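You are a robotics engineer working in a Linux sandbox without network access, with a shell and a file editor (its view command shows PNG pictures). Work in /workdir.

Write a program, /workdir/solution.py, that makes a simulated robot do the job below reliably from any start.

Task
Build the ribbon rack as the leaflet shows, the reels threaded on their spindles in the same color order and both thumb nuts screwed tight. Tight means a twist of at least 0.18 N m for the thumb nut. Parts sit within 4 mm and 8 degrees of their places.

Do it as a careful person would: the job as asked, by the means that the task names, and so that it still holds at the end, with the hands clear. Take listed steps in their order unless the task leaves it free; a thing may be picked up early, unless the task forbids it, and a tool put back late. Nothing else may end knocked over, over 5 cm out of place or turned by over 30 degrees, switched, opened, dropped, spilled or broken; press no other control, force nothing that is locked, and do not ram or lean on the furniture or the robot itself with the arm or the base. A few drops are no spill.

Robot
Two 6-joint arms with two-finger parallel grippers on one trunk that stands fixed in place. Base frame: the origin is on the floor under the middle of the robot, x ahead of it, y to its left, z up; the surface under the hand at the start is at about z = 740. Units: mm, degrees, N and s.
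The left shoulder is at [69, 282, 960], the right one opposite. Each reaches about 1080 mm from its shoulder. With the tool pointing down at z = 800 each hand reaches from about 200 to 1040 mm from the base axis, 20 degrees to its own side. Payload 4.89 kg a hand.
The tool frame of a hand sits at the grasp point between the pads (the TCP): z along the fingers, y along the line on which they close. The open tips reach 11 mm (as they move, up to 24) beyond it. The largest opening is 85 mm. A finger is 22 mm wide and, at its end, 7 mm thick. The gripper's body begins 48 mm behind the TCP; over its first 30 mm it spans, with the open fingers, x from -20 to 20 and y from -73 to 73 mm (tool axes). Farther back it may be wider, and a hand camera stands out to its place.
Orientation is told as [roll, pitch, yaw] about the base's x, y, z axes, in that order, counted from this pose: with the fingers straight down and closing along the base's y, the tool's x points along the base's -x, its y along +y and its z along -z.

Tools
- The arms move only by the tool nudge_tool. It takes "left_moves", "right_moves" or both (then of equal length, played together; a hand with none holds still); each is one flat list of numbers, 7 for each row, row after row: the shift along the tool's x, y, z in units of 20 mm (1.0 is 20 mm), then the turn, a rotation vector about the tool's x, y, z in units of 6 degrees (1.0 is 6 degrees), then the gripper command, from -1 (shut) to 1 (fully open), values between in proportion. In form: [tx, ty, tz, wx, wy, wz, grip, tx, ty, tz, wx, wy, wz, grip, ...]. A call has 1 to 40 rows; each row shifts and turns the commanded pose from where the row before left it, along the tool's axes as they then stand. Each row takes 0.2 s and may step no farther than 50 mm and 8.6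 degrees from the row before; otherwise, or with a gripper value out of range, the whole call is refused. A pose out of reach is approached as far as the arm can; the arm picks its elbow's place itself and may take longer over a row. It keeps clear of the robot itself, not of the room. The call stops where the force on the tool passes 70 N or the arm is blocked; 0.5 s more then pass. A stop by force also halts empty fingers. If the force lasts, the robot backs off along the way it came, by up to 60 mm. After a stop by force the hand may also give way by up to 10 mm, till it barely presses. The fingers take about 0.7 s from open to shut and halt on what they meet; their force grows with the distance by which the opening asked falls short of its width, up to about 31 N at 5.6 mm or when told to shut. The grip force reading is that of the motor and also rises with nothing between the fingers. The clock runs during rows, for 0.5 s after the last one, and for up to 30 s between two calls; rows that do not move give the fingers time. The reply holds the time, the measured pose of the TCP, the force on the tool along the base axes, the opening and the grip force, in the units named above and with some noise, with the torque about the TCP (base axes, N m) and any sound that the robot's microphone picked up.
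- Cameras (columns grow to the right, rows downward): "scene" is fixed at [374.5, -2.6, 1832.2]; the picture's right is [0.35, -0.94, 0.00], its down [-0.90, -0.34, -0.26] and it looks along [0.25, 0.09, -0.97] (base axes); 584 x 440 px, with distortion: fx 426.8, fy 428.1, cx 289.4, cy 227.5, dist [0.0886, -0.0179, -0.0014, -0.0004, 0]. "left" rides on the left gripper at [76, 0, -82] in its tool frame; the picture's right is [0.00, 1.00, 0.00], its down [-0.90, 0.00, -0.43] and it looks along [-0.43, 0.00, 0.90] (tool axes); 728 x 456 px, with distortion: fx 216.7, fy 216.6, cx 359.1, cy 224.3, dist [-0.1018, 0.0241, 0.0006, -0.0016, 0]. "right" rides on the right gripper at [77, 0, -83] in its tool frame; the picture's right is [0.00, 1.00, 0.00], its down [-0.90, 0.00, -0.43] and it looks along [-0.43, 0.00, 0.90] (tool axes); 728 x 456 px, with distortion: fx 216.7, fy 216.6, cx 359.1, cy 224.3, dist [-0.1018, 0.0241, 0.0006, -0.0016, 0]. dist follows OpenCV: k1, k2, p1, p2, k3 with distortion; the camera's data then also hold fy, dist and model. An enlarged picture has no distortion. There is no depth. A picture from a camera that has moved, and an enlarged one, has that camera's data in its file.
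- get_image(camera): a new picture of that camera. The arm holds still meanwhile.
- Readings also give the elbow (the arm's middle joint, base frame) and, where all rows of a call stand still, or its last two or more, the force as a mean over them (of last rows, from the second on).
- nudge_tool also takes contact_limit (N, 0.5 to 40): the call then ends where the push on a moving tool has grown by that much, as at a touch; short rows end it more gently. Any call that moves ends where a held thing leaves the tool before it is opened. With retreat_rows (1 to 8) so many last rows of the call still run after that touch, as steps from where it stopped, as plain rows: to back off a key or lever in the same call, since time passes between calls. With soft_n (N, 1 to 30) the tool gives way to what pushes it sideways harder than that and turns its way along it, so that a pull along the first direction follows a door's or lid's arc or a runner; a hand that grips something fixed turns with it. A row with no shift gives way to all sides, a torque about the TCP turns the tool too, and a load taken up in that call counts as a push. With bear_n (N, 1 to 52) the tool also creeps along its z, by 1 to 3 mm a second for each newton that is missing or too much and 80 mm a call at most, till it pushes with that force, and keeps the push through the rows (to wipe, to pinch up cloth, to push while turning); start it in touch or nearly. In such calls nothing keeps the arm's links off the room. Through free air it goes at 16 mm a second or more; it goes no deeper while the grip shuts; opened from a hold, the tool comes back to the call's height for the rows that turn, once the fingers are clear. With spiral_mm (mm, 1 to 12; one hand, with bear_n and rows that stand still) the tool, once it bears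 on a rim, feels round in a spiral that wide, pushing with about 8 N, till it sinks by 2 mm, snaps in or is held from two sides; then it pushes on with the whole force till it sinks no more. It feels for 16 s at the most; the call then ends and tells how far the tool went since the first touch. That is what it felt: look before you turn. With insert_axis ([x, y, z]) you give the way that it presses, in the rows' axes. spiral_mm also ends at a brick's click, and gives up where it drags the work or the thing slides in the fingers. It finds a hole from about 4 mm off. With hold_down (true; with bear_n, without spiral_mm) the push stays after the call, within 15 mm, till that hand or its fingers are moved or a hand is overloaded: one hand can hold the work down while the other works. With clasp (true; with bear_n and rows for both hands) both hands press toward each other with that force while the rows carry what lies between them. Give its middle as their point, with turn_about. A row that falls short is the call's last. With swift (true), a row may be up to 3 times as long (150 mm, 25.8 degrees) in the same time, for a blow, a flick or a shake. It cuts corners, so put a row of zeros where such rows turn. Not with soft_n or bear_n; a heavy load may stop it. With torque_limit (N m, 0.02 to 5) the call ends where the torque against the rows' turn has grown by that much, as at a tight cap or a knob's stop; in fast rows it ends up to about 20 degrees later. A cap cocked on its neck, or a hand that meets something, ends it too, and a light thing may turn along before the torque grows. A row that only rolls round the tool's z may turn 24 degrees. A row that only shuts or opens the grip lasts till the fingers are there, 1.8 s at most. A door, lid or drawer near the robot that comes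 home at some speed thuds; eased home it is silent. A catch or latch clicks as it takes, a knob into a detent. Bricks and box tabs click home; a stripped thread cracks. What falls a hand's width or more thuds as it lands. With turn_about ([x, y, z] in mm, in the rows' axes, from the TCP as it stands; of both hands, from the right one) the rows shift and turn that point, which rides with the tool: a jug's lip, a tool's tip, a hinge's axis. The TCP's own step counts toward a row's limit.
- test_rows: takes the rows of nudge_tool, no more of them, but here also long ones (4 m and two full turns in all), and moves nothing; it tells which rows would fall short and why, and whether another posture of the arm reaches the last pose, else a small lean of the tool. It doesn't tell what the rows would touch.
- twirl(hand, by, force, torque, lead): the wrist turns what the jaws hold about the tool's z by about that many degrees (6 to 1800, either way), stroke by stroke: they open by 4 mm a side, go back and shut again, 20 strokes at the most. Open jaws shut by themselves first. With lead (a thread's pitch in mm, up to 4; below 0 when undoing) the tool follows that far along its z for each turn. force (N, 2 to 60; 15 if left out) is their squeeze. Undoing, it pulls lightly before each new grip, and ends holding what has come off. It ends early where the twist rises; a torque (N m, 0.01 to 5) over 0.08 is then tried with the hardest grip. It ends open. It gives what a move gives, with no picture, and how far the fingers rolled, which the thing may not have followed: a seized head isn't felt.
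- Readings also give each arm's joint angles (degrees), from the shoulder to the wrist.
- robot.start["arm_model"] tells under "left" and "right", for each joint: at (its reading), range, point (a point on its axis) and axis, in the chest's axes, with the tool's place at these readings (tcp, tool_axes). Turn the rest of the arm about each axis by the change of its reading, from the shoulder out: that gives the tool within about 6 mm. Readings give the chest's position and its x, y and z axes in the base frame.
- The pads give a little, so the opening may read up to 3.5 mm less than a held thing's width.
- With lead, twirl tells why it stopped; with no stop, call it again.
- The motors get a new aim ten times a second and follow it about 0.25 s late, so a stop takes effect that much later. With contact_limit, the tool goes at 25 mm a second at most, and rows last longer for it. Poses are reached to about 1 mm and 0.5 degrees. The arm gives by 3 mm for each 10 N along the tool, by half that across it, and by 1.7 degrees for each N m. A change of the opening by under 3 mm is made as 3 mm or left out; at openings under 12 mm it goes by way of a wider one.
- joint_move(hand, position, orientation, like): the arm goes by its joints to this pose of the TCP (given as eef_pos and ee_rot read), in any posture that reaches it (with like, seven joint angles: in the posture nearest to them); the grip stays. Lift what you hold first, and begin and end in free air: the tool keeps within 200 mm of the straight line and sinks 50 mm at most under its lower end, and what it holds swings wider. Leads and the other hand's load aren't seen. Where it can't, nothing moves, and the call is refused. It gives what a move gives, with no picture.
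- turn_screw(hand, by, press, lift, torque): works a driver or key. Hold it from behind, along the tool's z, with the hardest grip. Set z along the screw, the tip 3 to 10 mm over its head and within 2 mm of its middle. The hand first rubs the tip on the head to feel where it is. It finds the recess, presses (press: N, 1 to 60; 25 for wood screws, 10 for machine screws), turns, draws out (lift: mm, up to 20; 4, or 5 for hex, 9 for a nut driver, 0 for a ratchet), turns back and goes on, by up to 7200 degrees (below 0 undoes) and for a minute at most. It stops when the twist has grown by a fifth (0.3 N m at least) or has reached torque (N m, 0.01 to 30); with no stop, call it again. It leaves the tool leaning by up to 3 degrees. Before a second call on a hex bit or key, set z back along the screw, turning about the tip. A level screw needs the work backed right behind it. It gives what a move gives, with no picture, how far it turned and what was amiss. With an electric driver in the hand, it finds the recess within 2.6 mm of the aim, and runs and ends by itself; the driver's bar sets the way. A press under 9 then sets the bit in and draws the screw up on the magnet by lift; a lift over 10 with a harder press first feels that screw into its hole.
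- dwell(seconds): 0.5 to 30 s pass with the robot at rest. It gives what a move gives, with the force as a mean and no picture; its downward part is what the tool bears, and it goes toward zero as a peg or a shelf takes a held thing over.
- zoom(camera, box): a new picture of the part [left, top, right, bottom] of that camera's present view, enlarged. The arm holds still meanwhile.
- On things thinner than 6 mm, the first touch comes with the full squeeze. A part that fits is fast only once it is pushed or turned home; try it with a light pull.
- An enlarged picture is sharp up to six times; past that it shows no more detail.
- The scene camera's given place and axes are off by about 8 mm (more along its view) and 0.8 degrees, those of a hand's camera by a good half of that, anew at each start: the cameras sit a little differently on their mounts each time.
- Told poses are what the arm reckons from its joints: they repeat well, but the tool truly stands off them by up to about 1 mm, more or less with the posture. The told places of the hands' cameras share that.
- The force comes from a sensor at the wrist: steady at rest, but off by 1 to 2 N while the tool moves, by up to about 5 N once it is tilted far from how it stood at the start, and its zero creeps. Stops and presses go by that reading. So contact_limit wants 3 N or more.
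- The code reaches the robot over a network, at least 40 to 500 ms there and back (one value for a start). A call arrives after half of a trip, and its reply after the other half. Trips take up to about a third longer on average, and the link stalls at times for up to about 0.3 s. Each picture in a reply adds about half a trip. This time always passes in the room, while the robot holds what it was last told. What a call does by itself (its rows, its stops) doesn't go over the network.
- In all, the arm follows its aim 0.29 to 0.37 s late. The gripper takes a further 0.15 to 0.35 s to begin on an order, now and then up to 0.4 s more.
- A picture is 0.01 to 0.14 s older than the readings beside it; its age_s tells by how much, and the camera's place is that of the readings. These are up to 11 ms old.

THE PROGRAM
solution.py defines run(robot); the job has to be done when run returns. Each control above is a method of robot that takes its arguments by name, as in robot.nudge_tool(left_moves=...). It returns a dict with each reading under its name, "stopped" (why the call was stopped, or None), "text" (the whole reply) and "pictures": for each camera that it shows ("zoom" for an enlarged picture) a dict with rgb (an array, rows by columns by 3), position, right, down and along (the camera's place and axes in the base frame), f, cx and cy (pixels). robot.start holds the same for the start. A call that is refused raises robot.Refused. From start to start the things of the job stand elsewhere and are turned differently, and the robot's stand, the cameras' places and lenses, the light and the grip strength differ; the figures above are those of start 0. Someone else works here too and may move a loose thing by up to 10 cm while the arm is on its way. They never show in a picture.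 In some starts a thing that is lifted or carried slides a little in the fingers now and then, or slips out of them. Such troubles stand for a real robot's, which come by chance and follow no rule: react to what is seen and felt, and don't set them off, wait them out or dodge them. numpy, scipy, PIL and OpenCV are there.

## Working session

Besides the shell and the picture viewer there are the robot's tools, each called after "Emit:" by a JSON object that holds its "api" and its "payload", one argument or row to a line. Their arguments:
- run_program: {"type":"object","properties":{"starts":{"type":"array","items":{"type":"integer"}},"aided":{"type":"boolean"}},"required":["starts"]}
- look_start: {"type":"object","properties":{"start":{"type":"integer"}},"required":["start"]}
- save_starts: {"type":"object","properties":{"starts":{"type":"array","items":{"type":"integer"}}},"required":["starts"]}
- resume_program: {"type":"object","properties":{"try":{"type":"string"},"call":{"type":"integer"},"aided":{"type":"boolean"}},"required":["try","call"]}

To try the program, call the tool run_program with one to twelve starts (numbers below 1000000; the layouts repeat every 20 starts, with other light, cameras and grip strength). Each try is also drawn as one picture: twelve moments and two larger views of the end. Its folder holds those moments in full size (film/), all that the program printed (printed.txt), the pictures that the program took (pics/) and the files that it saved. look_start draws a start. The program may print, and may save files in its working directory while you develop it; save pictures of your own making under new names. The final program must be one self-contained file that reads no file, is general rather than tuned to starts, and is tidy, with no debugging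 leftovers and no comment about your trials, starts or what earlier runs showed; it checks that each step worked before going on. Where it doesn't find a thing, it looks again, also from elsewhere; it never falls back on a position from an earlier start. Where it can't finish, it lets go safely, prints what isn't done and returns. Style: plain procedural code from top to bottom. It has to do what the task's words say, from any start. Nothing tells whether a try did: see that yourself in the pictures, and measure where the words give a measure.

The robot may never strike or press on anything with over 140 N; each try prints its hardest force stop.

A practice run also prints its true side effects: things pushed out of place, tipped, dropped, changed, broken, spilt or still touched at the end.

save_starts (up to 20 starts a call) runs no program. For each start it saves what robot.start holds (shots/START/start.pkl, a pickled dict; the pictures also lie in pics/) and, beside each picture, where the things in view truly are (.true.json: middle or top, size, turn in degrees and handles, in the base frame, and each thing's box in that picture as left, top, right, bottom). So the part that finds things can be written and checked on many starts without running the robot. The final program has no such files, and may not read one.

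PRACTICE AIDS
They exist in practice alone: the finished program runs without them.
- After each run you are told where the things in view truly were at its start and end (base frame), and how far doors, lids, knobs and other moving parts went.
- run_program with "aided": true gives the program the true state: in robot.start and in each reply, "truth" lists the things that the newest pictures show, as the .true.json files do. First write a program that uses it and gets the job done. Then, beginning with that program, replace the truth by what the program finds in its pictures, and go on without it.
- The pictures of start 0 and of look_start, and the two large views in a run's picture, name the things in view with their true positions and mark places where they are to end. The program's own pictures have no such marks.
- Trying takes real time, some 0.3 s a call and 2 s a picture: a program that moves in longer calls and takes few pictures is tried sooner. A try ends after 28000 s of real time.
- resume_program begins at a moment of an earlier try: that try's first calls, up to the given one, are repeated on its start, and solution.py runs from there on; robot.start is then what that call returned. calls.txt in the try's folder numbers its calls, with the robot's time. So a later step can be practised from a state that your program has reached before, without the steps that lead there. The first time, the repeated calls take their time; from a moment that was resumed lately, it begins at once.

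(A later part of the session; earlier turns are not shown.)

```bash
cd /workdir && cat src/30_vision.py src/35_search.py
```

```text
# ---------------------------------------------------------------- fitting shapes to pictures

# The brightness from which a picture's colours and edges are lost in glare.
WASHED_OUT = 222


def project(view, points):
    """Pixels of base-frame points."""
    p = apply(inverse(view["pose"]), points)
    xy = p[..., :2] / np.maximum(p[..., 2:], 1.0)
    x, y = np.clip(xy[..., 0], -3, 3), np.clip(xy[..., 1], -3, 3)
    k1, k2, p1, p2 = view["dist"][:4]
    r2 = x * x + y * y
    radial = 1 + k1 * r2 + k2 * r2 * r2
    u = x * radial + 2 * p1 * x * y + p2 * (r2 + 2 * x * x)
    v = y * radial + p1 * (r2 + 2 * y * y) + 2 * p2 * x * y
    return np.stack([view["cx"] + view["f"] * u, view["cy"] + view["fy"] * v], -1)


def in_picture(view, pixels, margin):
    height, width = view["image"].shape[:2]
    return np.all((pixels >= margin) & (pixels < np.array([width, height]) - 1 - margin), axis=-1)


def sample(view, pixels):
    """Colours at an array (rows, columns, 2) of pixels."""
    return cv2.remap(view["image"], pixels.astype(np.float32), None, cv2.INTER_LINEAR,
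                     borderMode=cv2.BORDER_REPLICATE)


def hidden(shape, points, eye, grow):
    """Which of the points the shape, grown by so much, hides from the eye (all in the shape's frame)."""
    ray = eye - points
    ray[np.abs(ray) < 1e-6] = 1e-6
    result = np.zeros(len(points), bool)
    for low, high in shape["boxes"]:
        a, b = (low - grow - points) / ray, (high + grow - points) / ray
        result |= np.maximum(np.minimum(a, b).max(1), 0) < np.minimum(np.maximum(a, b).min(1), 1)
    for axis, centre, radius, half in shape["rods"]:
        across = np.arange(3) != axis
        p, d = (points - centre)[:, across], ray[:, across]
        dd, pd = (d * d).sum(1), (p * d).sum(1)
        root = np.sqrt(np.maximum(pd * pd - dd * ((p * p).sum(1) - (radius + grow) ** 2), 0))
        a, b = [(centre[axis] + s * (half + grow) - points[:, axis]) / ray[:, axis] for s in (-1, 1)]
        enter = np.max([(-pd - root) / dd, np.minimum(a, b), np.zeros(len(p))], axis=0)
        leave = np.min([(-pd + root) / dd, np.maximum(a, b), np.ones(len(p))], axis=0)
        result |= enter < leave
    return result


def outline(shape, eye, spacing):
    """Points and directions along the edges that the shape shows to the eye, in the shape's frame."""
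    lines = list(shape["lines"])
    for a, b, radius in shape["wires"]:
        along = unit(b - a)
        toward = eye - a - along * (along @ (eye - a))
        cosine = radius / max(np.linalg.norm(toward), 1.05 * radius)
        for side in (-1, 1):
            flank = radius * (cosine * unit(toward) + side * np.sqrt(1 - cosine ** 2) * np.cross(along, unit(toward)))
            lines.append((a + flank, b + flank))
    points, directions = [], []
    for a, b in lines:
        count = max(2, int(3 * np.linalg.norm(b - a) ** 0.6 / spacing))
        points.append(a + np.outer((np.arange(count) + 1) / (count + 1), b - a))
        directions.append(np.tile(unit(b - a), (count, 1)))
    for axis, centre, radius in shape["rings"]:
        angle = np.linspace(0, 2 * np.pi, max(16, int(2 * np.pi * radius / spacing)), endpoint=False)
        u, v = np.eye(3)[(axis + 1) % 3], np.eye(3)[(axis + 2) % 3]
        points.append(centre + radius * (np.outer(np.cos(angle), u) + np.outer(np.sin(angle), v)))
        directions.append(np.outer(-np.sin(angle), u) + np.outer(np.cos(angle), v))
    points, directions = np.vstack(points), np.vstack(directions)
    seen = ~hidden(shape, points, eye, -0.15)
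    return points[seen], directions[seen]


def behind(view, points, blockers, grow):
    """Which base-frame points the camera's own gripper or the blockers (shape, pose) hide."""
    result = np.zeros(len(points), bool)
    for shape, pose in list(blockers) + view["blockers"]:
        back = inverse(pose)
        result |= hidden(shape, apply(back, points), apply(back, view["pose"][:3, 3]), grow)
    return result


def find_edges(view, shape, pose, reach, blockers=()):
    """For points on the shape's outline, the strongest picture edges within reach (mm) across it."""
    eye = apply(inverse(pose), view["pose"][:3, 3])
    points, directions = outline(shape, eye, shape["spacing"])
    pixels = project(view, apply(pose, points))
    tangent = project(view, apply(pose, points + 0.1 * directions)) - pixels
    scale = view["f"] / np.maximum(apply(inverse(view["pose"]) @ pose, points)[:, 2], 1.0)
    usable = in_picture(view, pixels, 3) & (np.linalg.norm(tangent, axis=1) > 0.025 * scale) & (scale < 40)
    usable &= ~behind(view, apply(pose, points), blockers, 0.8)
    if not usable.any():
        return None
    points, pixels, tangent, scale = points[usable], pixels[usable], unit(tangent[usable]), scale[usable]
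    normal = tangent[:, ::-1] * [1, -1]
    span = np.ceil(reach * np.median(scale)) + 2
    steps = np.arange(-span, span + 0.1, 0.5)
    across = pixels[:, None] + steps[:, None] * normal[:, None]
    profile = sum(sample(view, across + k * tangent[:, None]) for k in (-1.2, 0, 1.2)) / 3
    slope = np.linalg.norm(profile[:, 2:] - profile[:, :-2], axis=2)
    slope /= 0.4 + profile[:, 1:-1].max(2) / 160
    before, middle, after = slope[:, :-2], slope[:, 1:-1], slope[:, 2:]
    peak = np.where((middle > before) & (middle >= after) & (middle > 3.5), middle, 0)
    offset = steps[2:-2] + 0.25 * (after - before) / np.maximum(2 * middle - before - after, 1e-6)
    best = np.argsort(-peak, axis=1)[:, :4]
    peak, offset = np.take_along_axis(peak, best, 1), np.take_along_axis(offset, best, 1)
    offset[peak <= 0.2 * peak[:, :1]] = 1e4
    return {"points": points, "pixels": pixels, "normal": normal, "offset": offset, "scale": scale,
            "washed out": profile[:, np.abs(steps) <= 1].min(axis=(1, 2)) > WASHED_OUT}


def edge_errors(edges, view, pose):
    """How far (mm) each outline point lies from each of its picture edges."""
    moved = ((project(view, apply(pose, edges["points"])) - edges["pixels"]) * edges["normal"]).sum(1)
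    return (moved[:, None] - edges["offset"]) / edges["scale"][:, None]


def nearest(errors):
    return np.take_along_axis(errors, np.abs(errors).argmin(1)[:, None], 1)[:, 0]


def solve(arrange, spread, reach, blockers=()):
    """Finds the numbers q for which shapes fit their views best; arrange(q) lists (view, shape, pose).

    spread tells how far from zero each number is expected. Returns q and, for each entry of the list,
    which of its outline points lie on picture edges; several views may disagree a little."""
    q = np.zeros(len(spread))
    finest = 0.75 if len({id(view) for view, _, _ in arrange(q)}) > 1 else 0.5
    for stage in (reach, max(reach / 2, 2 * finest), 2 * finest):
        scene = arrange(q)
        found = [find_edges(view, shape, pose, stage,
                            [*blockers, *(other[1:] for other in scene if other[0] is view and other[2] is not pose)])
                 for view, shape, pose in scene]
        if sum(len(edges["points"]) for edges in found if edges) < 20:
            return q, [np.zeros(1)] * len(scene)

        def errors_at(numbers):
            return np.vstack([edge_errors(edges, view, pose)
                              for edges, (view, _, pose) in zip(found, arrange(numbers)) if edges])

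        errors = errors_at(q)
        slopes = np.stack([(errors_at(q + step) - errors)[:, 0] / 0.01 for step in 0.01 * np.eye(len(q))], 1)
        step = np.zeros(len(q))
        if stage == reach:
            step = best_jump(errors, slopes, np.array(spread), reach)
        for width in np.geomspace(max(stage / 2, finest), max(stage / 5, finest), 6):
            error = nearest(errors + (slopes @ step)[:, None])
            weight = np.maximum(1 - (error / width) ** 2, 0) ** 2 / width ** 2
            prior = 1 / np.square(spread)
            step -= np.linalg.solve(slopes.T @ (weight[:, None] * slopes) + np.diag(prior),
                                    slopes.T @ (weight * error) + prior * (q + step))
        q = q + step
    return q, [agreement(edges, view, pose, finest) if edges else np.zeros(0)
               for edges, (view, _, pose) in zip(found, arrange(q))]


def agreement(edges, view, pose, tolerance):
    """For each outline point, 1 if it lies on a picture edge, else 0; part of 1 where glare hides any edge."""
    on_edge = np.abs(nearest(edge_errors(edges, view, pose))) < np.maximum(tolerance, 0.8 / edges["scale"])
    return np.maximum(on_edge, 0.7 * edges["washed out"])


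def best_jump(errors, slopes, spread, reach):
    """A coarse search for the step that brings the most outline points onto picture edges."""
    random = np.random.default_rng(0)
    pick = random.permutation(len(errors))[:200]
    errors, slopes = errors[pick], slopes[pick]
    size = np.minimum(spread, 0.5 * reach / np.maximum(np.abs(slopes).max(0), 1e-6))
    best = np.zeros((1, len(spread)))
    for narrow in (1.0, 0.5, 0.25):
        trials = np.vstack([best, np.repeat(best, 400 // len(best), 0)])
        trials[len(best):] += narrow * size * random.normal(size=trials[len(best):].shape)
        miss = np.abs(errors + (trials @ slopes.T)[:, :, None]).min(2)
        score = np.exp(-(miss / (0.25 * reach * narrow)) ** 2).mean(1) - 0.003 * ((trials / spread) ** 2).sum(1)
        best = trials[np.argsort(-score)[:8]]
    return best[0]


def fit(views, shape, pose, spread, reach=4.0, blockers=()):
    """Refines a pose; spread: how unsure its shifts (mm) and turns (degrees) are, along the shape's axes.

    Returns the pose and the share of the outline that fits."""
    free = np.flatnonzero(spread * shape["free"])

    def moved(q):
        six = np.zeros(6)
        six[free] = q
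        return pose @ frame(six[:3], six[3:])

    q, hits = solve(lambda q: [(view, shape, moved(q)) for view in views], np.array(spread, float)[free],
                    reach, blockers)
    return moved(q), np.concatenate(hits).mean()


# ---------------------------------------------------------------- searching a picture for a shape

# The size of a cell in a picture that is laid flat.
GRID = 1.25


def tint(view, colour):
    """How much redder than green, and greener than blue, a colour is than the mat."""
    return -np.diff(np.log(colour + 5) - world["mat colour"][view["hand"]], axis=-1)


def plan_view(view, height, centre, size, brass):
    """The picture laid flat at this height; returns its edges (weaker off brass, if asked) and its corner's place."""
    count = 4 * int(size / GRID / 2)
    corner = np.array([centre[0] - count * GRID / 2, centre[1] - count * GRID / 2, height])
    rows, columns = np.mgrid[:count, :count]
    points = corner + GRID * np.stack([columns, rows, 0 * rows], -1)
    pixels = project(view, points)
    coarse = points[::4, ::4].reshape(-1, 3)
    clear = ~behind(view, coarse, (), 3.0) & (apply(inverse(view["pose"]), coarse)[:, 2] > 20)
    clear = np.kron(clear.reshape(count // 4, -1), np.ones((4, 4))) * in_picture(view, pixels, 2)
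    colours = sample(view, pixels)
    if brass:
        clear *= np.clip(5 * cv2.dilate(tint(view, colours)[..., 1], np.ones((5, 5))) - 1.6, 0.55, 1)
    flat = np.log(colours + 25)
    slope = cv2.Sobel(flat, -1, 1, 0, scale=1 / 8) + 1j * cv2.Sobel(flat, -1, 0, 1, scale=1 / 8)
    doubled = (slope ** 2).sum(2)
    edges = doubled / (np.abs(doubled) + 0.035 ** 2) * clear
    return [part.astype(np.float32) for part in (edges.real, edges.imag)], corner


def search(view, shape, stance, height, centre, size, yaws, band=1.5):
    """The best places (score, pose) for the shape as the stance turns it, by its edges within a band at this height."""
    edges, corner = plan_view(view, height, centre, size, shape is SHAPES["hoop"])
    eye = view["pose"][:3, 3] - (*centre[:2], height) if band > 2 else np.array([0.01, 0.02, 3000])
    scores = []
    for yaw in yaws:
        pose = spin(z=yaw) @ stance
        points, directions = outline(shape, apply(inverse(pose), eye), 1.0)
        points, ahead = apply(pose, points), apply(pose, points + directions)
        near = np.abs(points[:, 2]) < band
        points, ahead = ((eye + (p - eye) * eye[2] / (eye[2] - p[:, 2:])) @ [1, 1j, 0]
                         for p in (points[near], ahead[near]))
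        level = np.abs(ahead - points) > 0.5
        cells, directions = np.rint(points[level] / GRID), (ahead - points)[level]
        half = int(np.abs(cells).max()) + 1
        stencil = np.zeros((2 * half + 1, 2 * half + 1), complex)
        np.add.at(stencil, (cells.imag.astype(int) + half, cells.real.astype(int) + half),
                  -(directions / np.abs(directions)) ** 2 / len(cells))
        scores.append(sum(cv2.filter2D(field, -1, part.astype(np.float32), borderType=cv2.BORDER_CONSTANT)
                          for field, part in zip(edges, (stencil.real, stencil.imag))))
    best, which = np.max(scores, 0), np.argmax(scores, 0)
    rows, columns = np.nonzero((best == cv2.dilate(best, np.ones((17, 17)))) & (best > 0.25))
    order = np.argsort(-best[rows, columns])[:80]
    return [(best[r, c], frame(corner + GRID * np.array([c, r, 0]), (0, 0, yaws[which[r, c]])) @ stance)
            for r, c in zip(rows[order], columns[order])]


def colour_at(view, pose, points):
    """The median colour at these points of a thing, or None if they are out of sight."""
    points = apply(pose, points)
    pixels = project(view, points)
    seen = in_picture(view, pixels, 1) & ~behind(view, points, (), 1.0)
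    return np.median(sample(view, pixels[seen][None])[0], 0) if seen.any() else None


def circle(radius, z=0.0):
    angle = np.linspace(0, 2 * np.pi, 36, endpoint=False)
    return np.stack([radius * np.cos(angle), radius * np.sin(angle), z + 0 * angle], 1)
```

```bash
cd /workdir && cat src/40_motion.py
```

```text
# ---------------------------------------------------------------- the robot

HANDS = ("left", "right")
OTHER = {"left": "right", "right": "left"}
SIGN = {"left": 1, "right": -1}
world = {}


class Setback(Exception):
    """A step went wrong and can be tried again."""


def command(name, **arguments):
    """Calls one of the robot's controls and keeps its readings."""
    try:
        reply = getattr(world["robot"], name)(**arguments)
    except world["robot"].Refused as refusal:
        raise Setback(f"{name} was refused: {refusal}")
    if "left_eef_pos" in reply:
        world["reading"] = reply
    return reply


def read_pose(hand):
    pose = frame(world["reading"][hand + "_eef_pos"])
    pose[:3, :3] = Rotation.from_euler("xyz", world["reading"][hand + "_ee_rot"], degrees=True).as_matrix()
    return pose @ spin(y=180)


def read_gap(hand):
    return world["reading"][hand + "_finger_gap"]


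def arm_state(hand, pose):
    """For a tool pose: the arm's heading, its forearm's end from the shoulder, the tool's lean and its roll."""
    wrist = apply(pose, (0, 0, -242)) - world["shoulder"][hand]
    heading = np.arctan2(wrist[1], wrist[0]) + SIGN[hand] * np.arcsin(min(1, 134 / np.hypot(*wrist[:2])))
    normal = np.array([-np.sin(heading), np.cos(heading), 0])
    forearm = wrist - 100 * unit(np.cross(pose[:3, 2], normal))
    lean = turned_onto((0, 0, -1), pose[:3, 2])
    roll = (yaw_of(inverse(lean) @ pose @ spin(y=180)) - np.degrees(heading) + 180) % 360 - 180
    return np.degrees(heading), forearm - normal * (forearm @ normal), turn_of(lean), roll


def stretch(hand, pose):
    return np.linalg.norm(arm_state(hand, pose)[1])


def wrist_roll(hand, pose):
    return abs(arm_state(hand, pose)[3])


def reachable(hand, *poses):
    """Whether the arm gets to all these poses, with its wrist bent and its forearm clear of the wall on the right."""
    for pose in poses:
        heading, forearm, _, roll = arm_state(hand, pose)
        if not (230 < np.linalg.norm(forearm) < 808 and abs(roll) < 160 and abs((spin(z=-heading) @ pose)[1, 2]) < 0.94
                and world["shoulder"][hand][1] + forearm[1] > world["fence"]):
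            return False
    return True


def between(hand, start, end, step, turn, ease):
    """Poses along a straight line; the wrist rolls the way round that its joint allows."""
    (heading0, _, lean0, roll0), (heading1, _, lean1, roll1) = arm_state(hand, start), arm_state(hand, end)

    def pose_at(k):
        yaw = (1 - k) * (heading0 + roll0) + k * (heading1 + roll1)
        return frame((1 - k) * start[:3, 3] + k * end[:3, 3], (1 - k) * lean0 + k * lean1) @ hand_pose((0, 0, 0), yaw)

    swing = max(np.linalg.norm(turn_of(inverse(pose_at(k)) @ pose_at(k + 0.02))) for k in (0, 0.5, 0.98)) / 0.02
    ramp = 2 if ease else 0
    count = int(np.ceil(max(distance(start, end) / step, swing / turn, 1) - 1e-6)) + ramp
    speeds = np.minimum(np.minimum(np.arange(count), np.arange(count)[::-1]) + 1, ramp + 1)
    return [pose_at(k) for k in np.cumsum(speeds) / speeds.sum()]


def lose(hand):
    """Notes that the hand's part has fallen, and where to look for it first."""
    part, world["held"][hand] = world["held"][hand], None
    below = (read_pose(hand) @ part["grip"])[:2, 3] - part["pose"][:2, 3]
    world["things"].append(dict(part, pose=shift(*below) @ part["pose"], views=[], score=1.0))
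    raise Setback(f"the {part['kind']} slipped out of the {hand} hand")


def lag(hand):
    """How far the hand is from its commanded pose, with a degree counted as 3 mm."""
    error = inverse(world["aim"][hand]) @ read_pose(hand)
    return max(np.linalg.norm(error[:3, 3]), 3 * np.linalg.norm(turn_of(error)))


def rows_for(hand, poses):
    """The rows that lead from the hand's commanded pose through these poses."""
    steps = [inverse(before) @ after for before, after in zip([world["aim"][hand], *poses], poses)]
    grip = world["opening"][hand] / 42.5 - 1
    return {hand + "_moves": [float(x) for step in steps for x in (*step[:3, 3] / 20, *turn_of(step) / 6, grip)]}


def path(hand, waypoints, step, turn, ease):
    """Poses along straight lines from the hand's commanded pose through the waypoints."""
    return [pose for start, end in zip([world["aim"][hand], *waypoints], waypoints)
            for pose in between(hand, start, end, step, turn, ease)]


def can_follow(hand, *waypoints):
    """Whether the robot reckons that the hand could go through these poses."""
    rows = rows_for(hand, path(hand, waypoints, 150, 20, ease=False))
    return "fall short" not in command("test_rows", **rows)["text"]


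def play(hand, poses, **options):
    """Sends the hand through these poses, one a row. Returns why it was stopped, or None."""
    for first in range(0, len(poses), 40):
        batch = poses[first:first + 40]
        reply = command("nudge_tool", **rows_for(hand, batch), **options)
        stopped, world["aim"][hand] = reply["stopped"], batch[-1]
        if "out of reach" in reply["text"] and lag(hand) > 5:
            stopped = "it is out of reach"
        if stopped or "bear_n" in options:
            # A touch or a push changes the commanded position, but not the commanded attitude.
            world["aim"][hand] = frame((read_pose(hand) - batch[-1])[:3, 3]) @ batch[-1]
            if not options or lag(hand) > 5:
                world["aim"][hand] = read_pose(hand)
        for holder, part in world["held"].items():
            if part and read_gap(holder) < max(part["gap"] - 5, part["gap"] / 3):
                lose(holder)
        if stopped:
            return stopped
    return None


def move(hand, *waypoints, step=40.0, turn=8.2, slack=5.0):
    """Moves through free air by way of these poses; the rows' drift is made up where it exceeds the slack."""
    stopped = play(hand, path(hand, waypoints, step, turn, ease=True) + [waypoints[-1]])
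    if not stopped and lag(hand) > slack:
        force = np.linalg.norm(command("dwell", seconds=1.0)[hand + "_ft_force"])
        short = lag(hand)
        if short > slack and force > 8:
            stopped = "it presses on something"
        elif short > slack:
            world["aim"][hand] = read_pose(hand)
            stopped = "it fell short" if short > 15 else play(hand, path(hand, waypoints[-1:], 10, 4, ease=True))
    if stopped:
        raise Setback(f"the {hand} hand did not get there: {stopped}")


def at_height(hand, pose, z):
    """The pose raised to this height, and drawn toward the shoulder as far as the arm's reach asks."""
    inward = unit((world["shoulder"][hand] - pose[:3, 3]) * [1, 1, 0])
    raised = [frame(k * inward + (0, 0, z - pose[2, 3])) @ pose for k in range(0, 100, 5)]
    return next((pose for pose in raised if stretch(hand, pose) < 810), raised[0])


def route(hand, goal, height):
    """Waypoints that lead up to this height at least, across, and down to the goal."""
    return [at_height(hand, pose, height) for pose in (world["aim"][hand], goal) if pose[2, 3] < height - 1] + [goal]


def travel(hand, goal, height, step=40.0):
    move(hand, *route(hand, goal, height), step=step, slack=2.5)


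def feel(hand, goal, limit, step=4.0):
    """Moves straight to the goal, but stops at a touch. Returns how far it still is from the goal."""
    stopped = play(hand, path(hand, [goal], step, 2, ease=False), contact_limit=limit)
    return max(distance(read_pose(hand), goal), 0.01) if stopped else 0.0


def set_opening(hand, opening):
    world["opening"][hand] = float(np.clip(opening, 0, 85))
    play(hand, [world["aim"][hand]])


# ---------------------------------------------------------------- the hands' cameras

def take_picture(hand, box=None):
    """A view from the hand's camera, enlarged to the box if there is one."""
    if box is None:
        picture = command("get_image", camera=hand)["pictures"][hand]
    else:
        picture = command("zoom", camera=hand, box=[int(x) for x in box])["pictures"]["zoom"]
    return make_view(hand, picture)


def make_view(hand, picture):
    """A picture with its camera's calibrated pose, and the tool's pose as the camera's place tells it."""
    told = frame(picture["position"])
    told[:3, :3] = Rotation.from_matrix(np.stack([picture[k] for k in ("right", "down", "along")], 1)).as_matrix()
    mounts = world["mounts"][hand]
    mounts.append(inverse(read_pose(hand)) @ told)
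    world["mount"][hand] = frame(np.median([m[:3, 3] for m in mounts], 0), np.median([turn_of(m) for m in mounts], 0))
    tool = told @ inverse(world["mount"][hand])
    return {"image": cv2.GaussianBlur(picture["rgb"].astype(np.float32), (0, 0), 0.7),
            "pose": told @ world["correction"][hand], "tool": tool, "hand": hand,
            "f": picture["f"], "fy": picture.get("fy", picture["f"]), "cx": picture["cx"], "cy": picture["cy"],
            "dist": picture.get("dist", np.zeros(5)), "blockers": [(gripper_shape(read_gap(hand)), tool)]}


def close_up(hand, points, margin):
    """An enlarged view that shows these base-frame points and a margin (mm) around them."""
    lens = dict(world["lens"][hand], pose=read_pose(hand) @ world["mount"][hand] @ world["correction"][hand])
    height, width = lens["image"].shape[:2]
    around = (np.reshape(points, (-1, 1, 3)) + margin * np.vstack([np.eye(3), -np.eye(3)])).reshape(-1, 3)
    pixels = np.clip(project(lens, around), 0, (width, height))
    half = np.array([width, height]) * np.clip((np.ptp(pixels, axis=0) / (width, height)).max(), 1 / 6, 0.8) / 2
    middle = np.clip((pixels.min(0) + pixels.max(0)) / 2, half, (width, height) - half)
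    return take_picture(hand, [*(middle - half), *(middle + half)])


def looking_at(point, away, yaw=0.0, pitch=0.0, slant=10.0):
    """The tool pose from which the camera sees the point from that far, at a slant from the tool's direction."""
    turned = hand_pose((0, 0, 0), yaw, pitch)
    sight = np.array([-np.sin(np.radians(slant)), 0, np.cos(np.radians(slant))])
    return frame(point) @ turned @ inverse(frame(world["mount"]["left"][:3, 3] + away * sight))


def begin(robot):
    world.clear()
    start = robot.start
    world.update(robot=robot, reading=start, mount={}, fence=-np.inf, mounts={hand: [] for hand in HANDS},
                 correction={hand: np.eye(4) for hand in HANDS})
    world["aim"] = {hand: read_pose(hand) for hand in HANDS}
    world["opening"] = {hand: 85.0 for hand in HANDS}
    world["shoulder"] = {hand: np.add(start["chest position"], start["arm_model"][hand]["point"][0]) for hand in HANDS}
    world["lens"] = {hand: make_view(hand, start["pictures"][hand]) for hand in HANDS}
```

```bash
cd /workdir && cat src/50_survey.py
```

```text
# ---------------------------------------------------------------- finding the things

def leanings(hand, point):
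    """Ever larger turns about the point, that bring a hand over it toward its shoulder or off the wall."""
    outward = unit((point - world["shoulder"][hand]) * [1, 1, 0])
    return [about(point, lean * np.cross(way, (0, 0, 1))) for lean in range(0, 56, 4)
            for way in (outward, (0, -1, 0), unit(outward - (0, 1, 0)))]


def viewpoint(hand, point, away, yaw=0.0, pitch=0.0, slant=10.0, tilt=(0, 0, 0)):
    """A pose over all the things to look at the point from; it leans as far as the arm's reach asks."""
    for leaning in leanings(hand, point):
        for more in range(0, 200, 10):
            pose = leaning @ about(point, tilt) @ looking_at(point, away + more, yaw, pitch, slant)
            if pose[2, 3] > world["mat"] + 130:
                if reachable(hand, pose):
                    return pose
                break
    raise Setback(f"the {hand} hand cannot look at {np.round(point)}")


def park(hand):
    """Takes the hand out of the other one's way."""
    goal = hand_pose((430, SIGN[hand] * 390, world["mat"] + 240))
    if distance(world["aim"][hand], goal) > 5:
        travel(hand, goal, world["mat"] + 170)


def spot_base():
    """The rough pose of the base, from the first pictures or else from new ones."""
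    views = list(world["lens"].values())
    for place in (None, (650, 100), (650, -150), (500, 0), (800, 0), (650, 350), (650, -400)):
        if place:
            hand = "left" if place[1] >= 0 else "right"
            park(OTHER[hand])
            travel(hand, viewpoint(hand, (*place, world["mat"]), 400), world["mat"] + 240)
            views = [take_picture(hand)]
        yaws = np.arange(-180, 180, 2) if place else np.arange(-20, 21, 2)
        found = [hit for view in views for hit in search(
            view, SHAPES["base"], np.eye(4), world["mat"] + 22, view["tool"][:2, 3] + (80, 0), 400, yaws)]
        score, pose = max(found, key=lambda hit: hit[0], default=(0, None))
        if score > (0.5 if place else 0.58):
            return pose
    raise Setback("the base is nowhere to be seen")


def calibrate(hand, base):
    """Finds how the hand's camera truly sits, from views of the base. Returns the base's pose."""
    shape = SHAPES["base"]
    corners = [a for a, b in shape["lines"][:4]]
    world["correction"][hand] = np.eye(4)
    views, seen = [], []
    for away, yaw, pitch in ((330, 0, 8), (230, 0, -22), (240, -80, 20), (225, 0, 12), (240, 80, 20), (235, 80, -15)):
        travel(hand, viewpoint(hand, base[:3, 3], away, SIGN[hand] * yaw, pitch), base[2, 3] + 120)
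        view = close_up(hand, apply(base, corners), 20)
        hits = search(view, shape, np.eye(4), base[2, 3], base[:2, 3], 180, yaw_of(base) + np.arange(-4, 5))
        if hits:
            pose, share = fit([view], shape, hits[0][1], (4, 4, 8, 0.5, 0.5, 1), 8)
            pose, share = fit([view], shape, pose, (2, 2, 2, 0.5, 0.5, 0.5), 3)
            if share > 0.7:
                views.append(view)
                seen.append(pose)
    if len(views) < 5:
        raise Setback(f"the {hand} camera did not see the base well")

    def arrange(q):
        pose = base @ frame(q[6:9], (0, 0, q[9]))
        return [(view, shape, view["pose"] @ inverse(view["pose"] @ frame(q[:3], q[3:6])) @ pose) for view in views]

    def misfit(q):
        return np.ravel([apply(entry[2], corners) - apply(fitted, corners) for entry, fitted in zip(arrange(q), seen)])

    rough = least_squares(misfit, np.zeros(10)).x
    fine, hits = solve(lambda q: arrange(rough + q), [2, 2, 3, 0.4, 0.4, 0.4, 2, 2, 2, 0.5], 3)
    if np.concatenate(hits).mean() < 0.8:
        raise Setback(f"the views of the {hand} camera do not agree")
    q = rough + fine
    world["correction"][hand] = frame(q[:3], q[3:6])
    return base @ frame(q[6:9], (0, 0, q[9]))


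def gap_to(shape, pose, points):
    """The distance from the nearest of the points to the shape's solids (below zero inside)."""
    points = apply(inverse(pose), points)
    beyond = [np.maximum(low - points, points - high) for low, high in shape["boxes"]]
    for axis, centre, radius, half in shape["rods"]:
        offset = points - centre
        beyond.append(np.stack([np.linalg.norm(np.delete(offset, axis, 1), axis=1) - radius,
                                np.abs(offset[:, axis]) - half], 1))
    return min((np.linalg.norm(np.maximum(b, 0), axis=1) + np.minimum(b.max(1), 0)).min() for b in beyond)


def core_points(shape):
    """A few points well inside the shape's solids."""
    points = [low + k * (high - low) for low, high in shape["boxes"] for k in (0.3, 0.5, 0.7)]
    for axis, centre, radius, half in shape["rods"]:
        size = np.where(np.arange(3) == axis, half, radius)
        points += [centre + 0.6 * size * way for way in np.vstack([np.eye(3), -np.eye(3)])]
    return np.array(points)


def hull_points(shape):
    """The corners of boxes round the shape's solids."""
    boxes = list(shape["boxes"])
    for axis, centre, radius, half in shape["rods"] + [(*ring, 0) for ring in shape["rings"]]:
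        size = np.where(np.arange(3) == axis, half, radius)
        boxes.append((centre - size, centre + size))
    return np.array([np.where(corner, low, high) for low, high in boxes for corner in np.ndindex(2, 2, 2)])


def rack_parts():
    """Shapes and poses of the base and of what is built onto it."""
    return [piece for kind, place, reels in [("base", np.eye(4), {}), *world["built"].values()]
            for piece in pieces(kind, world["base"] @ place, reels)]


def pieces(kind, pose, reels):
    """Shapes and poses of a part and of the reels (colour: the x of its middle) that hang on it."""
    return [(SHAPES[kind], pose)] + [(SHAPES["reel"], shift(z=-1.5) @ pose @ shift(x + 11) @ spin(y=90))
                                     for x in reels.values()]


def held_parts(*hands):
    """Shapes and poses of what these hands hold."""
    return [piece for hand, part in world["held"].items() if part and hand in hands
            for piece in pieces(part["kind"], read_pose(hand) @ part["grip"], part["reels"])]


def threaded():
    """The colours of the reels that hang on a spindle, in the rack or in a hand."""
    loads = [reels for _, _, reels in world["built"].values()]
    loads += [part["reels"] for part in world["held"].values() if part]
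    return [colour for reels in loads for colour in reels]


def over_base(point):
    return gap_to(SHAPES["base"], world["base"], [(*point[:2], world["base"][2, 3])]) < 15


def outside_rack(kind, pose):
    """Whether such a part could be at this pose without being inside what is built."""
    return all(gap_to(*part, apply(pose, core_points(SHAPES[kind]))) > -2 for part in rack_parts())


def in_holder(thing):
    """Whether a thing stands in the holder that it came in."""
    pose = thing["pose"]
    return (thing["kind"] in HOLDERS and pose[2, 2] > 0.9 and pose[2, 3] > world["mat"] + 13
            and distance(pose, world["base"]) > 130)


def ribbon_misfit(views, pose):
    """How far a reel's ring is from each ribbon colour, by the light it takes from the reel's least glaring white."""
    seen = [(colour_at(view, pose, circle(10.5)), colour_at(view, pose, circle(20))) for view in views]
    seen = [pair for pair in seen if pair[0] is not None and pair[1] is not None]
    if not seen:
        return None
    white, ring = min(seen, key=lambda pair: max(pair[0].max(), 235))
    taken = 1 - (ring + 1) / (white + 1)
    return {name: np.hypot(np.linalg.norm(unit(taken) - unit(1 - np.array(colour))),
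                           0.4 * (np.linalg.norm(taken) - np.linalg.norm(1 - np.array(colour))))
            for name, colour in RIBBONS.items()}


def looks_like(kind, view, pose):
    """Whether the colours at this pose suit such a part, or are too washed out to tell."""
    along = np.linspace(-1, 1, 9)[:, None] * [1, 0, 0]
    body = core_points(SHAPES[kind])
    probes = {"reel": (circle(10.5), circle(20)), "nut": (circle(8), circle(0.8)), "hoop": (35 * along,) * 2,
              "spindle": (np.vstack([30 * along + (50, 0, 0), 30 * along - (50, 0, 0)]), 10 * along)}
    first, second = (colour_at(view, pose, points) for points in probes.get(kind, (body, body)))
    if first is None or second is None:
        return False
    if second.min() > WASHED_OUT or kind not in ("reel", "nut") and second.max() > 248:
        return True
    red, yellow = tint(view, first)
    if kind == "reel" and pose[2, 2] < 0.5:
        before, ribbon, after = (colour_at(view, shift(z=26) @ pose, 5 * along + (x, 0, -11)) for x in (-42, 0, 42))
        return all(beside is not None and np.abs(np.log((beside + 8) / (ribbon + 8))).max() > 0.25
                   for beside in (before, after)) if ribbon is not None else False
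    if kind == "reel":
        return (first / (second + 1)).max() > 1.06
    if kind == "nut":
        return red + yellow > 0.7 or (pose[2, 2] > 0.5 and first.sum() > 1.1 * second.sum())
    if kind == "spindle":
        return first[1] > 1.15 * second[1] and tint(view, second).sum() > 0.25
    if kind == "keeper":
        return red > 0.1 and red > 0.7 * yellow
    return red + yellow > (0.3 if kind == "hoop" else 0.15)


def shows_face(view, pose):
    """Whether the view shows a reel's face at this pose: a white ring all round inside a coloured one."""
    facing = unit(apply(inverse(pose), view["pose"][:3, 3]) + (0, 0, 11))[2]
    white, ring = (sample(view, project(view, apply(pose, circle(radius, -22 * (facing < 0))))[None])[0].min(1)
                   for radius in (10.5, 20))
    return abs(facing) > 0.25 and np.percentile(white, 25) > 1.08 * np.percentile(ring, 75)


def over_mat(view, points):
    """The share of these points under which the view shows the mat's colour."""
    colours = sample(view, project(view, points * [1, 1, 0] + [0, 0, world["mat"]])[None])[0]
    return np.mean(tint(view, colours).sum(1) < 0.25)


def in_own_axes(attitude, spread):
    """Turns a spread along some axes into one along the axes of a thing that has this attitude among them."""
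    return np.sqrt(np.square(np.reshape(spread, (2, 3))) @ attitude[:3, :3] ** 2).ravel()


def settle(views, shape, pose, blockers):
    """Fits a shape that rests on the mat, on the table beside it or on something else, level or leaning.

    Returns the share of its outline that fits, less a doubt about odd ways to rest, its pose and that pose's spread."""
    hull = apply(pose, hull_points(shape)) - pose[:3, 3]
    on_mat = over_mat(views[0], pose[:3, 3] + hull + 9 * unit(hull * [1, 1, 0])) > 0.8
    sight = unit(pose[:3, 3] - views[0]["pose"][:3, 3])
    level, leaning, steep = (in_own_axes(spin(z=-yaw_of(pose)) @ pose, spread) for spread in (LEVEL, LEANING, STEEP))
    trials = [(0, level, 0)] + [(8, level, 0.02), (4, leaning, 0.07)] * (not on_mat or len(views) > 1)
    trials += [(-3, leaning, 0.1), (-12, leaning, 0.1)] + [(sink, steep, 0.1) for sink in (-10, 8)] * (len(views) > 1)
    best = (0, None, None)
    for sink, spread, doubt in trials:
        if best[0] < (0.88 if sink > 0 or len(views) > 1 else 0.7) - doubt:
            fitted = frame(sight * sink / -sight[2]) @ pose
            if spread is steep:
                for reach in (14, 8):
                    fitted, _ = fit(views, shape, fitted, steep, reach, blockers)
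                spread = leaning
            fitted, share = fit(views, shape, fitted, spread, 4, blockers)
            best = max(best, (share - doubt, fitted, spread), key=lambda trial: trial[0])
    return best


def out_of_sight(view, shape, pose):
    """The share of a shape's outline that lies behind the rack or outside the view."""
    points = apply(pose, outline(shape, apply(inverse(pose), view["pose"][:3, 3]), 3.0)[0])
    return np.mean(behind(view, points, rack_parts(), 0.8) | ~in_picture(view, project(view, points), 3))


def candidates(view, kind, stance, floor, centre, size):
    """The likeliest places (score, pose) of such a part in this stance on a floor, within the square."""
    attitude, height, band, yaws = stance
    shape = SHAPES[kind]
    count = 1 if band < 2 else int(np.ceil(size / 60))
    steps = (2 * np.arange(count) + 1 - count) * size / count
    hits = [hit for x in steps for y in steps for hit in search(
        view, shape, attitude, floor + height, centre[:2] + (x, y), size / count + 30 * (count > 1), yaws, band)]
    hits = [(score, pose) for score, pose in sorted(hits, key=lambda hit: -hit[0])
            if score > 0.4 and looks_like(kind, view, pose) and outside_rack(kind, pose)
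            and (floor == world["mat"] or over_base(apply(pose, core_points(shape).mean(0))))]
    return [hit for hit in hits if hit[0] > 0.5 * hits[0][0]][:10 if kind == "reel" and band < 2 else 4]


def detect(views, kind, centre, size, as_delivered=False):
    """The things of this kind that the views show within the square around the centre, the surest first."""
    view, base, found = views[0], world["base"][:3, 3], []
    areas = [(world["mat"], centre, size)]
    if not as_delivered and np.abs(centre[:2] - base[:2]).max() < size + 80:
        floors = (base[2], base[2] + RACK_HEIGHT) if world["built"] else (base[2],)
        areas += [(floor, centre, size) if size < 130 else (floor, base, 130) for floor in floors]
    for stance in STANCES[kind][:1 if as_delivered else None]:
        for score, pose in (hit for area in areas for hit in candidates(view, kind, stance, *area)):
            share, pose, spread = settle(views, SHAPES[kind], pose, rack_parts())
            if share < 0.35 or not outside_rack(kind, pose):
                continue
            faced = kind == "reel" and any(shows_face(each, pose) for each in views)
            share += 0.12 * faced - 0.6 * max(out_of_sight(view, SHAPES[kind], pose) - 0.2, 0)
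            if share > 0.47 and (faced or kind != "reel" or pose[2, 2] > 0.6):
                slant = np.hypot(*unit(pose[:3, 3] - view["pose"][:3, 3])[:2])
                found.append({"kind": kind, "pose": pose, "spread": spread, "share": share, "reels": {},
                              "score": (score + 3 * share) / 4 - 0.1 * slant, "views": views[:2 * len(views) - 2],
                              "misfit": ribbon_misfit(views, pose) if kind == "reel" and pose[2, 2] > 0.6 else None})
    return sorted(found, key=lambda thing: -thing["score"])


def overlap(thing, other):
    return any(gap_to(SHAPES[a["kind"]], a["pose"], apply(b["pose"], core_points(SHAPES[b["kind"]]))) < 2
               for a, b in ((thing, other), (other, thing)))


def remember(found):
    """Adds things to those that lie about; one gives way to a surer one of its kind, or a much surer other one."""
    kept = []
    for thing in sorted(world["things"] + found, key=lambda thing: -thing["score"]):
        rivals = [other for other in kept if other["kind"] == thing["kind"] or other["score"] > thing["score"] + 0.12]
        if thing["score"] > 0.5 and not any(overlap(thing, other) for other in rivals):
            kept.append(thing)
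    world["things"] = kept


def survey(hand, spot, kinds, as_delivered=False):
    """Looks down on this spot (from the base's middle) for things of these kinds."""
    point = world["base"][:3, 3] + (*spot, -22)
    make_room(hand, point)
    travel(hand, viewpoint(hand, point, 320, 0, 10), world["mat"] + 150)
    view = take_picture(hand)
    remember([thing for kind in kinds for thing in detect([view], kind, point + (-30, 0, 0), 250, as_delivered)])


def make_room(hand, point):
    """Sends the other hand aside if it is near the point."""
    other = OTHER[hand]
    pose = world["aim"][other]
    short = 290 - SIGN[other] * (pose[1, 3] - point[1])
    if short > 0 and not world["held"][other]:
        park(other)
        pose = world["aim"][other]
        short = 290 - SIGN[other] * (pose[1, 3] - point[1])
    aside = [shift(y=SIGN[other] * way) @ pose for way in np.arange(short, 0, -20)]
    aside = [pose for pose in aside if reachable(other, pose)]
    if aside:
        move(other, aside[0], step=30)


def on_rim(thing):
    return thing["kind"] in ("reel", "nut") and abs(thing["pose"][2, 2]) < 0.6


def middle_of(thing):
    return apply(thing["pose"], hull_points(SHAPES[thing["kind"]]).mean(0))


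def likeliest(kind, colour, tried):
    """The known thing that most likely is the part asked for, or None; places tried three times are left out."""
    things = [thing for thing in world["things"] if thing["kind"] == kind
              and np.sum(np.linalg.norm(tried - middle_of(thing), axis=1) < 20) < 3]
    if colour:
        lying = [thing for thing in things if thing["misfit"]]
        wanted = [name for name in RIBBONS if name not in threaded()]
        costs = np.array([[thing["misfit"][name] - thing["score"] for name in wanted] for thing in lying])
        pairs = zip(*linear_sum_assignment(costs.reshape(len(lying), len(wanted))))
        things = [lying[i] for i, j in pairs if wanted[j] == colour] or [t for t in things if not t["misfit"]]
    return max(things, key=lambda thing: thing["score"] - 0.1 * on_rim(thing), default=None)


def forget(thing):
    world["things"] = [other for other in world["things"] if other is not thing]


def examine(hand, thing):
    """A close look at a thing, from above and from across it. Returns it as it is, or None if it is not there."""
    kind, along = thing["kind"], thing["pose"][:3, 0]
    hull = apply(thing["pose"], hull_points(SHAPES[kind]))
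    point, size = hull.mean(0), np.ptp(hull, axis=0).max()
    heading = arm_state(hand, hand_pose(point))[0]
    inward = np.sign(np.cross(along, (0, 0, 1)) @ (np.array([0, 0.5 * world["shoulder"][hand][1], 0]) - point))
    forget(thing)
    make_room(hand, point)
    views = []
    for tilt in (28 * inward * along, (0, 0, 0)):
        travel(hand, viewpoint(hand, point, 140 + 0.5 * size, heading, 8, 5, tilt), world["mat"] + 135)
        views.insert(0, close_up(hand, hull, 18))
    sightings = (other for order in (views, views[::-1]) for other in detect(order, kind, point, 25 + 0.5 * size))
    found = next(([other] for other in sightings
                  if other["share"] > 0.72 and np.linalg.norm((middle_of(other) - point)[:2]) < 22), [])
    if not found or on_rim(found[0]) and abs(found[0]["pose"][:3, 0] @ along) < 0.7:
        remember(found or detect([take_picture(hand)], kind, point, 150))
        return None
    world["things"] = [other for other in world["things"] if not overlap(other, found[0])] + found
    return found[0]


def room_at(points, spared):
    """The distance from these points to the nearest thing but the spared one."""
    parts = [(SHAPES[thing["kind"]], thing["pose"]) for thing in world["things"]
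             if thing is not spared and thing["score"] > 0.65] + world["holders"] + rack_parts()
    low = points[points[:, 2] < max(world["mat"] + 115, points[0, 2] + 1)]
    return min([gap_to(*part, low) for part in parts if np.linalg.norm(part[1][:3, 3] - low[0]) < 250], default=99)


def tip_over(hand, thing):
    """Lays a reel or a nut that stands on its rim down, toward the side with room, and its top up if it can."""
    radius, middle = hull_points(SHAPES[thing["kind"]])[:, 0].max(), middle_of(thing)
    down = -unit(thing["pose"][:3, 2] * [1, 1, 0])

    def merit(way):
        room = min(room_at(middle + np.outer([1.5 * radius, -25], way), thing), 20)
        astray = abs(middle[0] + 30 * way[0] - world["base"][0, 3])
        return room + (5 * way @ down if thing["kind"] == "nut" else -0.1 * astray)

    way, tip = max((down, -down), key=merit), middle + (0, 0, 0.6 * radius)
    before, after = frame(-(0.3 * radius + 15) * way), frame(0.4 * radius * way)
    poses = [leaning @ hand_pose(tip + (0, 0, tip_depth(0)), yaw_of(thing["pose"]) + yaw)
             for leaning in leanings(hand, tip) for yaw in (0, 180)]
    poses = [pose for pose in poses if reachable(hand, shift(z=40) @ pose)]
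    if not poses:
        raise Setback(f"the {thing['kind']} is out of the {hand} hand's reach")
    pose = min(poses, key=lambda pose: wrist_roll(hand, pose) / 60 + 20 * pose[2, 2]
               - min(room_at(apply(before @ pose, gripper_points(0)), thing), 5))
    world["opening"][hand] = 0
    travel(hand, shift(z=25) @ before @ pose, world["mat"] + 135)
    if not feel(hand, before @ pose, 5):
        feel(hand, after @ pose, 8)
    move(hand, shift(z=40) @ world["aim"][hand], step=20)
    world["opening"][hand] = 85
    thing.update(pose=frame(middle + 1.4 * radius * way - (0, 0, 5)), views=[])


def locate(kind, colour, choose_hand):
    """Finds a part that lies ready to be gripped, and looks at it closely. Returns the hand that looked and it."""
    tried = np.zeros((0, 3))
    left_free = not world["held"]["left"]
    for spot in [None] + [spot for spot in SEARCH_SPOTS if left_free or spot[1] <= 200]:
        if spot:
            survey("left" if left_free and spot[1] > -60 else "right", spot, [kind])
        for _ in range(3 if spot else 5):
            thing = likeliest(kind, colour, tried)
            if not thing:
                break
            before, tried = tried, np.vstack([tried, middle_of(thing)])
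            hand = choose_hand(middle_of(thing))
            thing = examine(hand, thing)
            if thing and on_rim(thing):
                tip_over(hand, thing)
            elif thing and (not colour or thing is likeliest(kind, colour, before)):
                return hand, thing
    raise Setback(f"no {colour + ' ' if colour else ''}{kind} was found")


def find_base(hand, yaw=0.0):
    """Measures the base anew, from above, with whatever the hand holds."""
    shape = SHAPES["base"]
    corners = [a for a, b in shape["lines"][:4]]
    for attempt in range(3):
        base = world["base"]
        point = apply(base, (-10, 0, 0))
        make_room(hand, point)
        pose = viewpoint(hand, point, 265, yaw_of(base) + yaw, 0, 2 if world["held"][hand] else 10)
        travel(hand, pose, world["mat"] + 185, step=30)
        view = close_up(hand, apply(base, corners), 12)
        blockers = rack_parts()[1:] + held_parts(hand)
        base, share = fit([view], shape, base, (2, 2, 0.7, 0, 0, 0.7), 5, blockers)
        if share > 0.72:
            world["base"] = base
            return view
        hits = search(take_picture(hand), shape, np.eye(4), base[2, 3], base[:2, 3], 290,
                      yaw_of(base) + np.arange(-60, 61, 2))
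        if hits:
            world["base"] = hits[0][1]
    raise Setback("the base cannot be made out")
```

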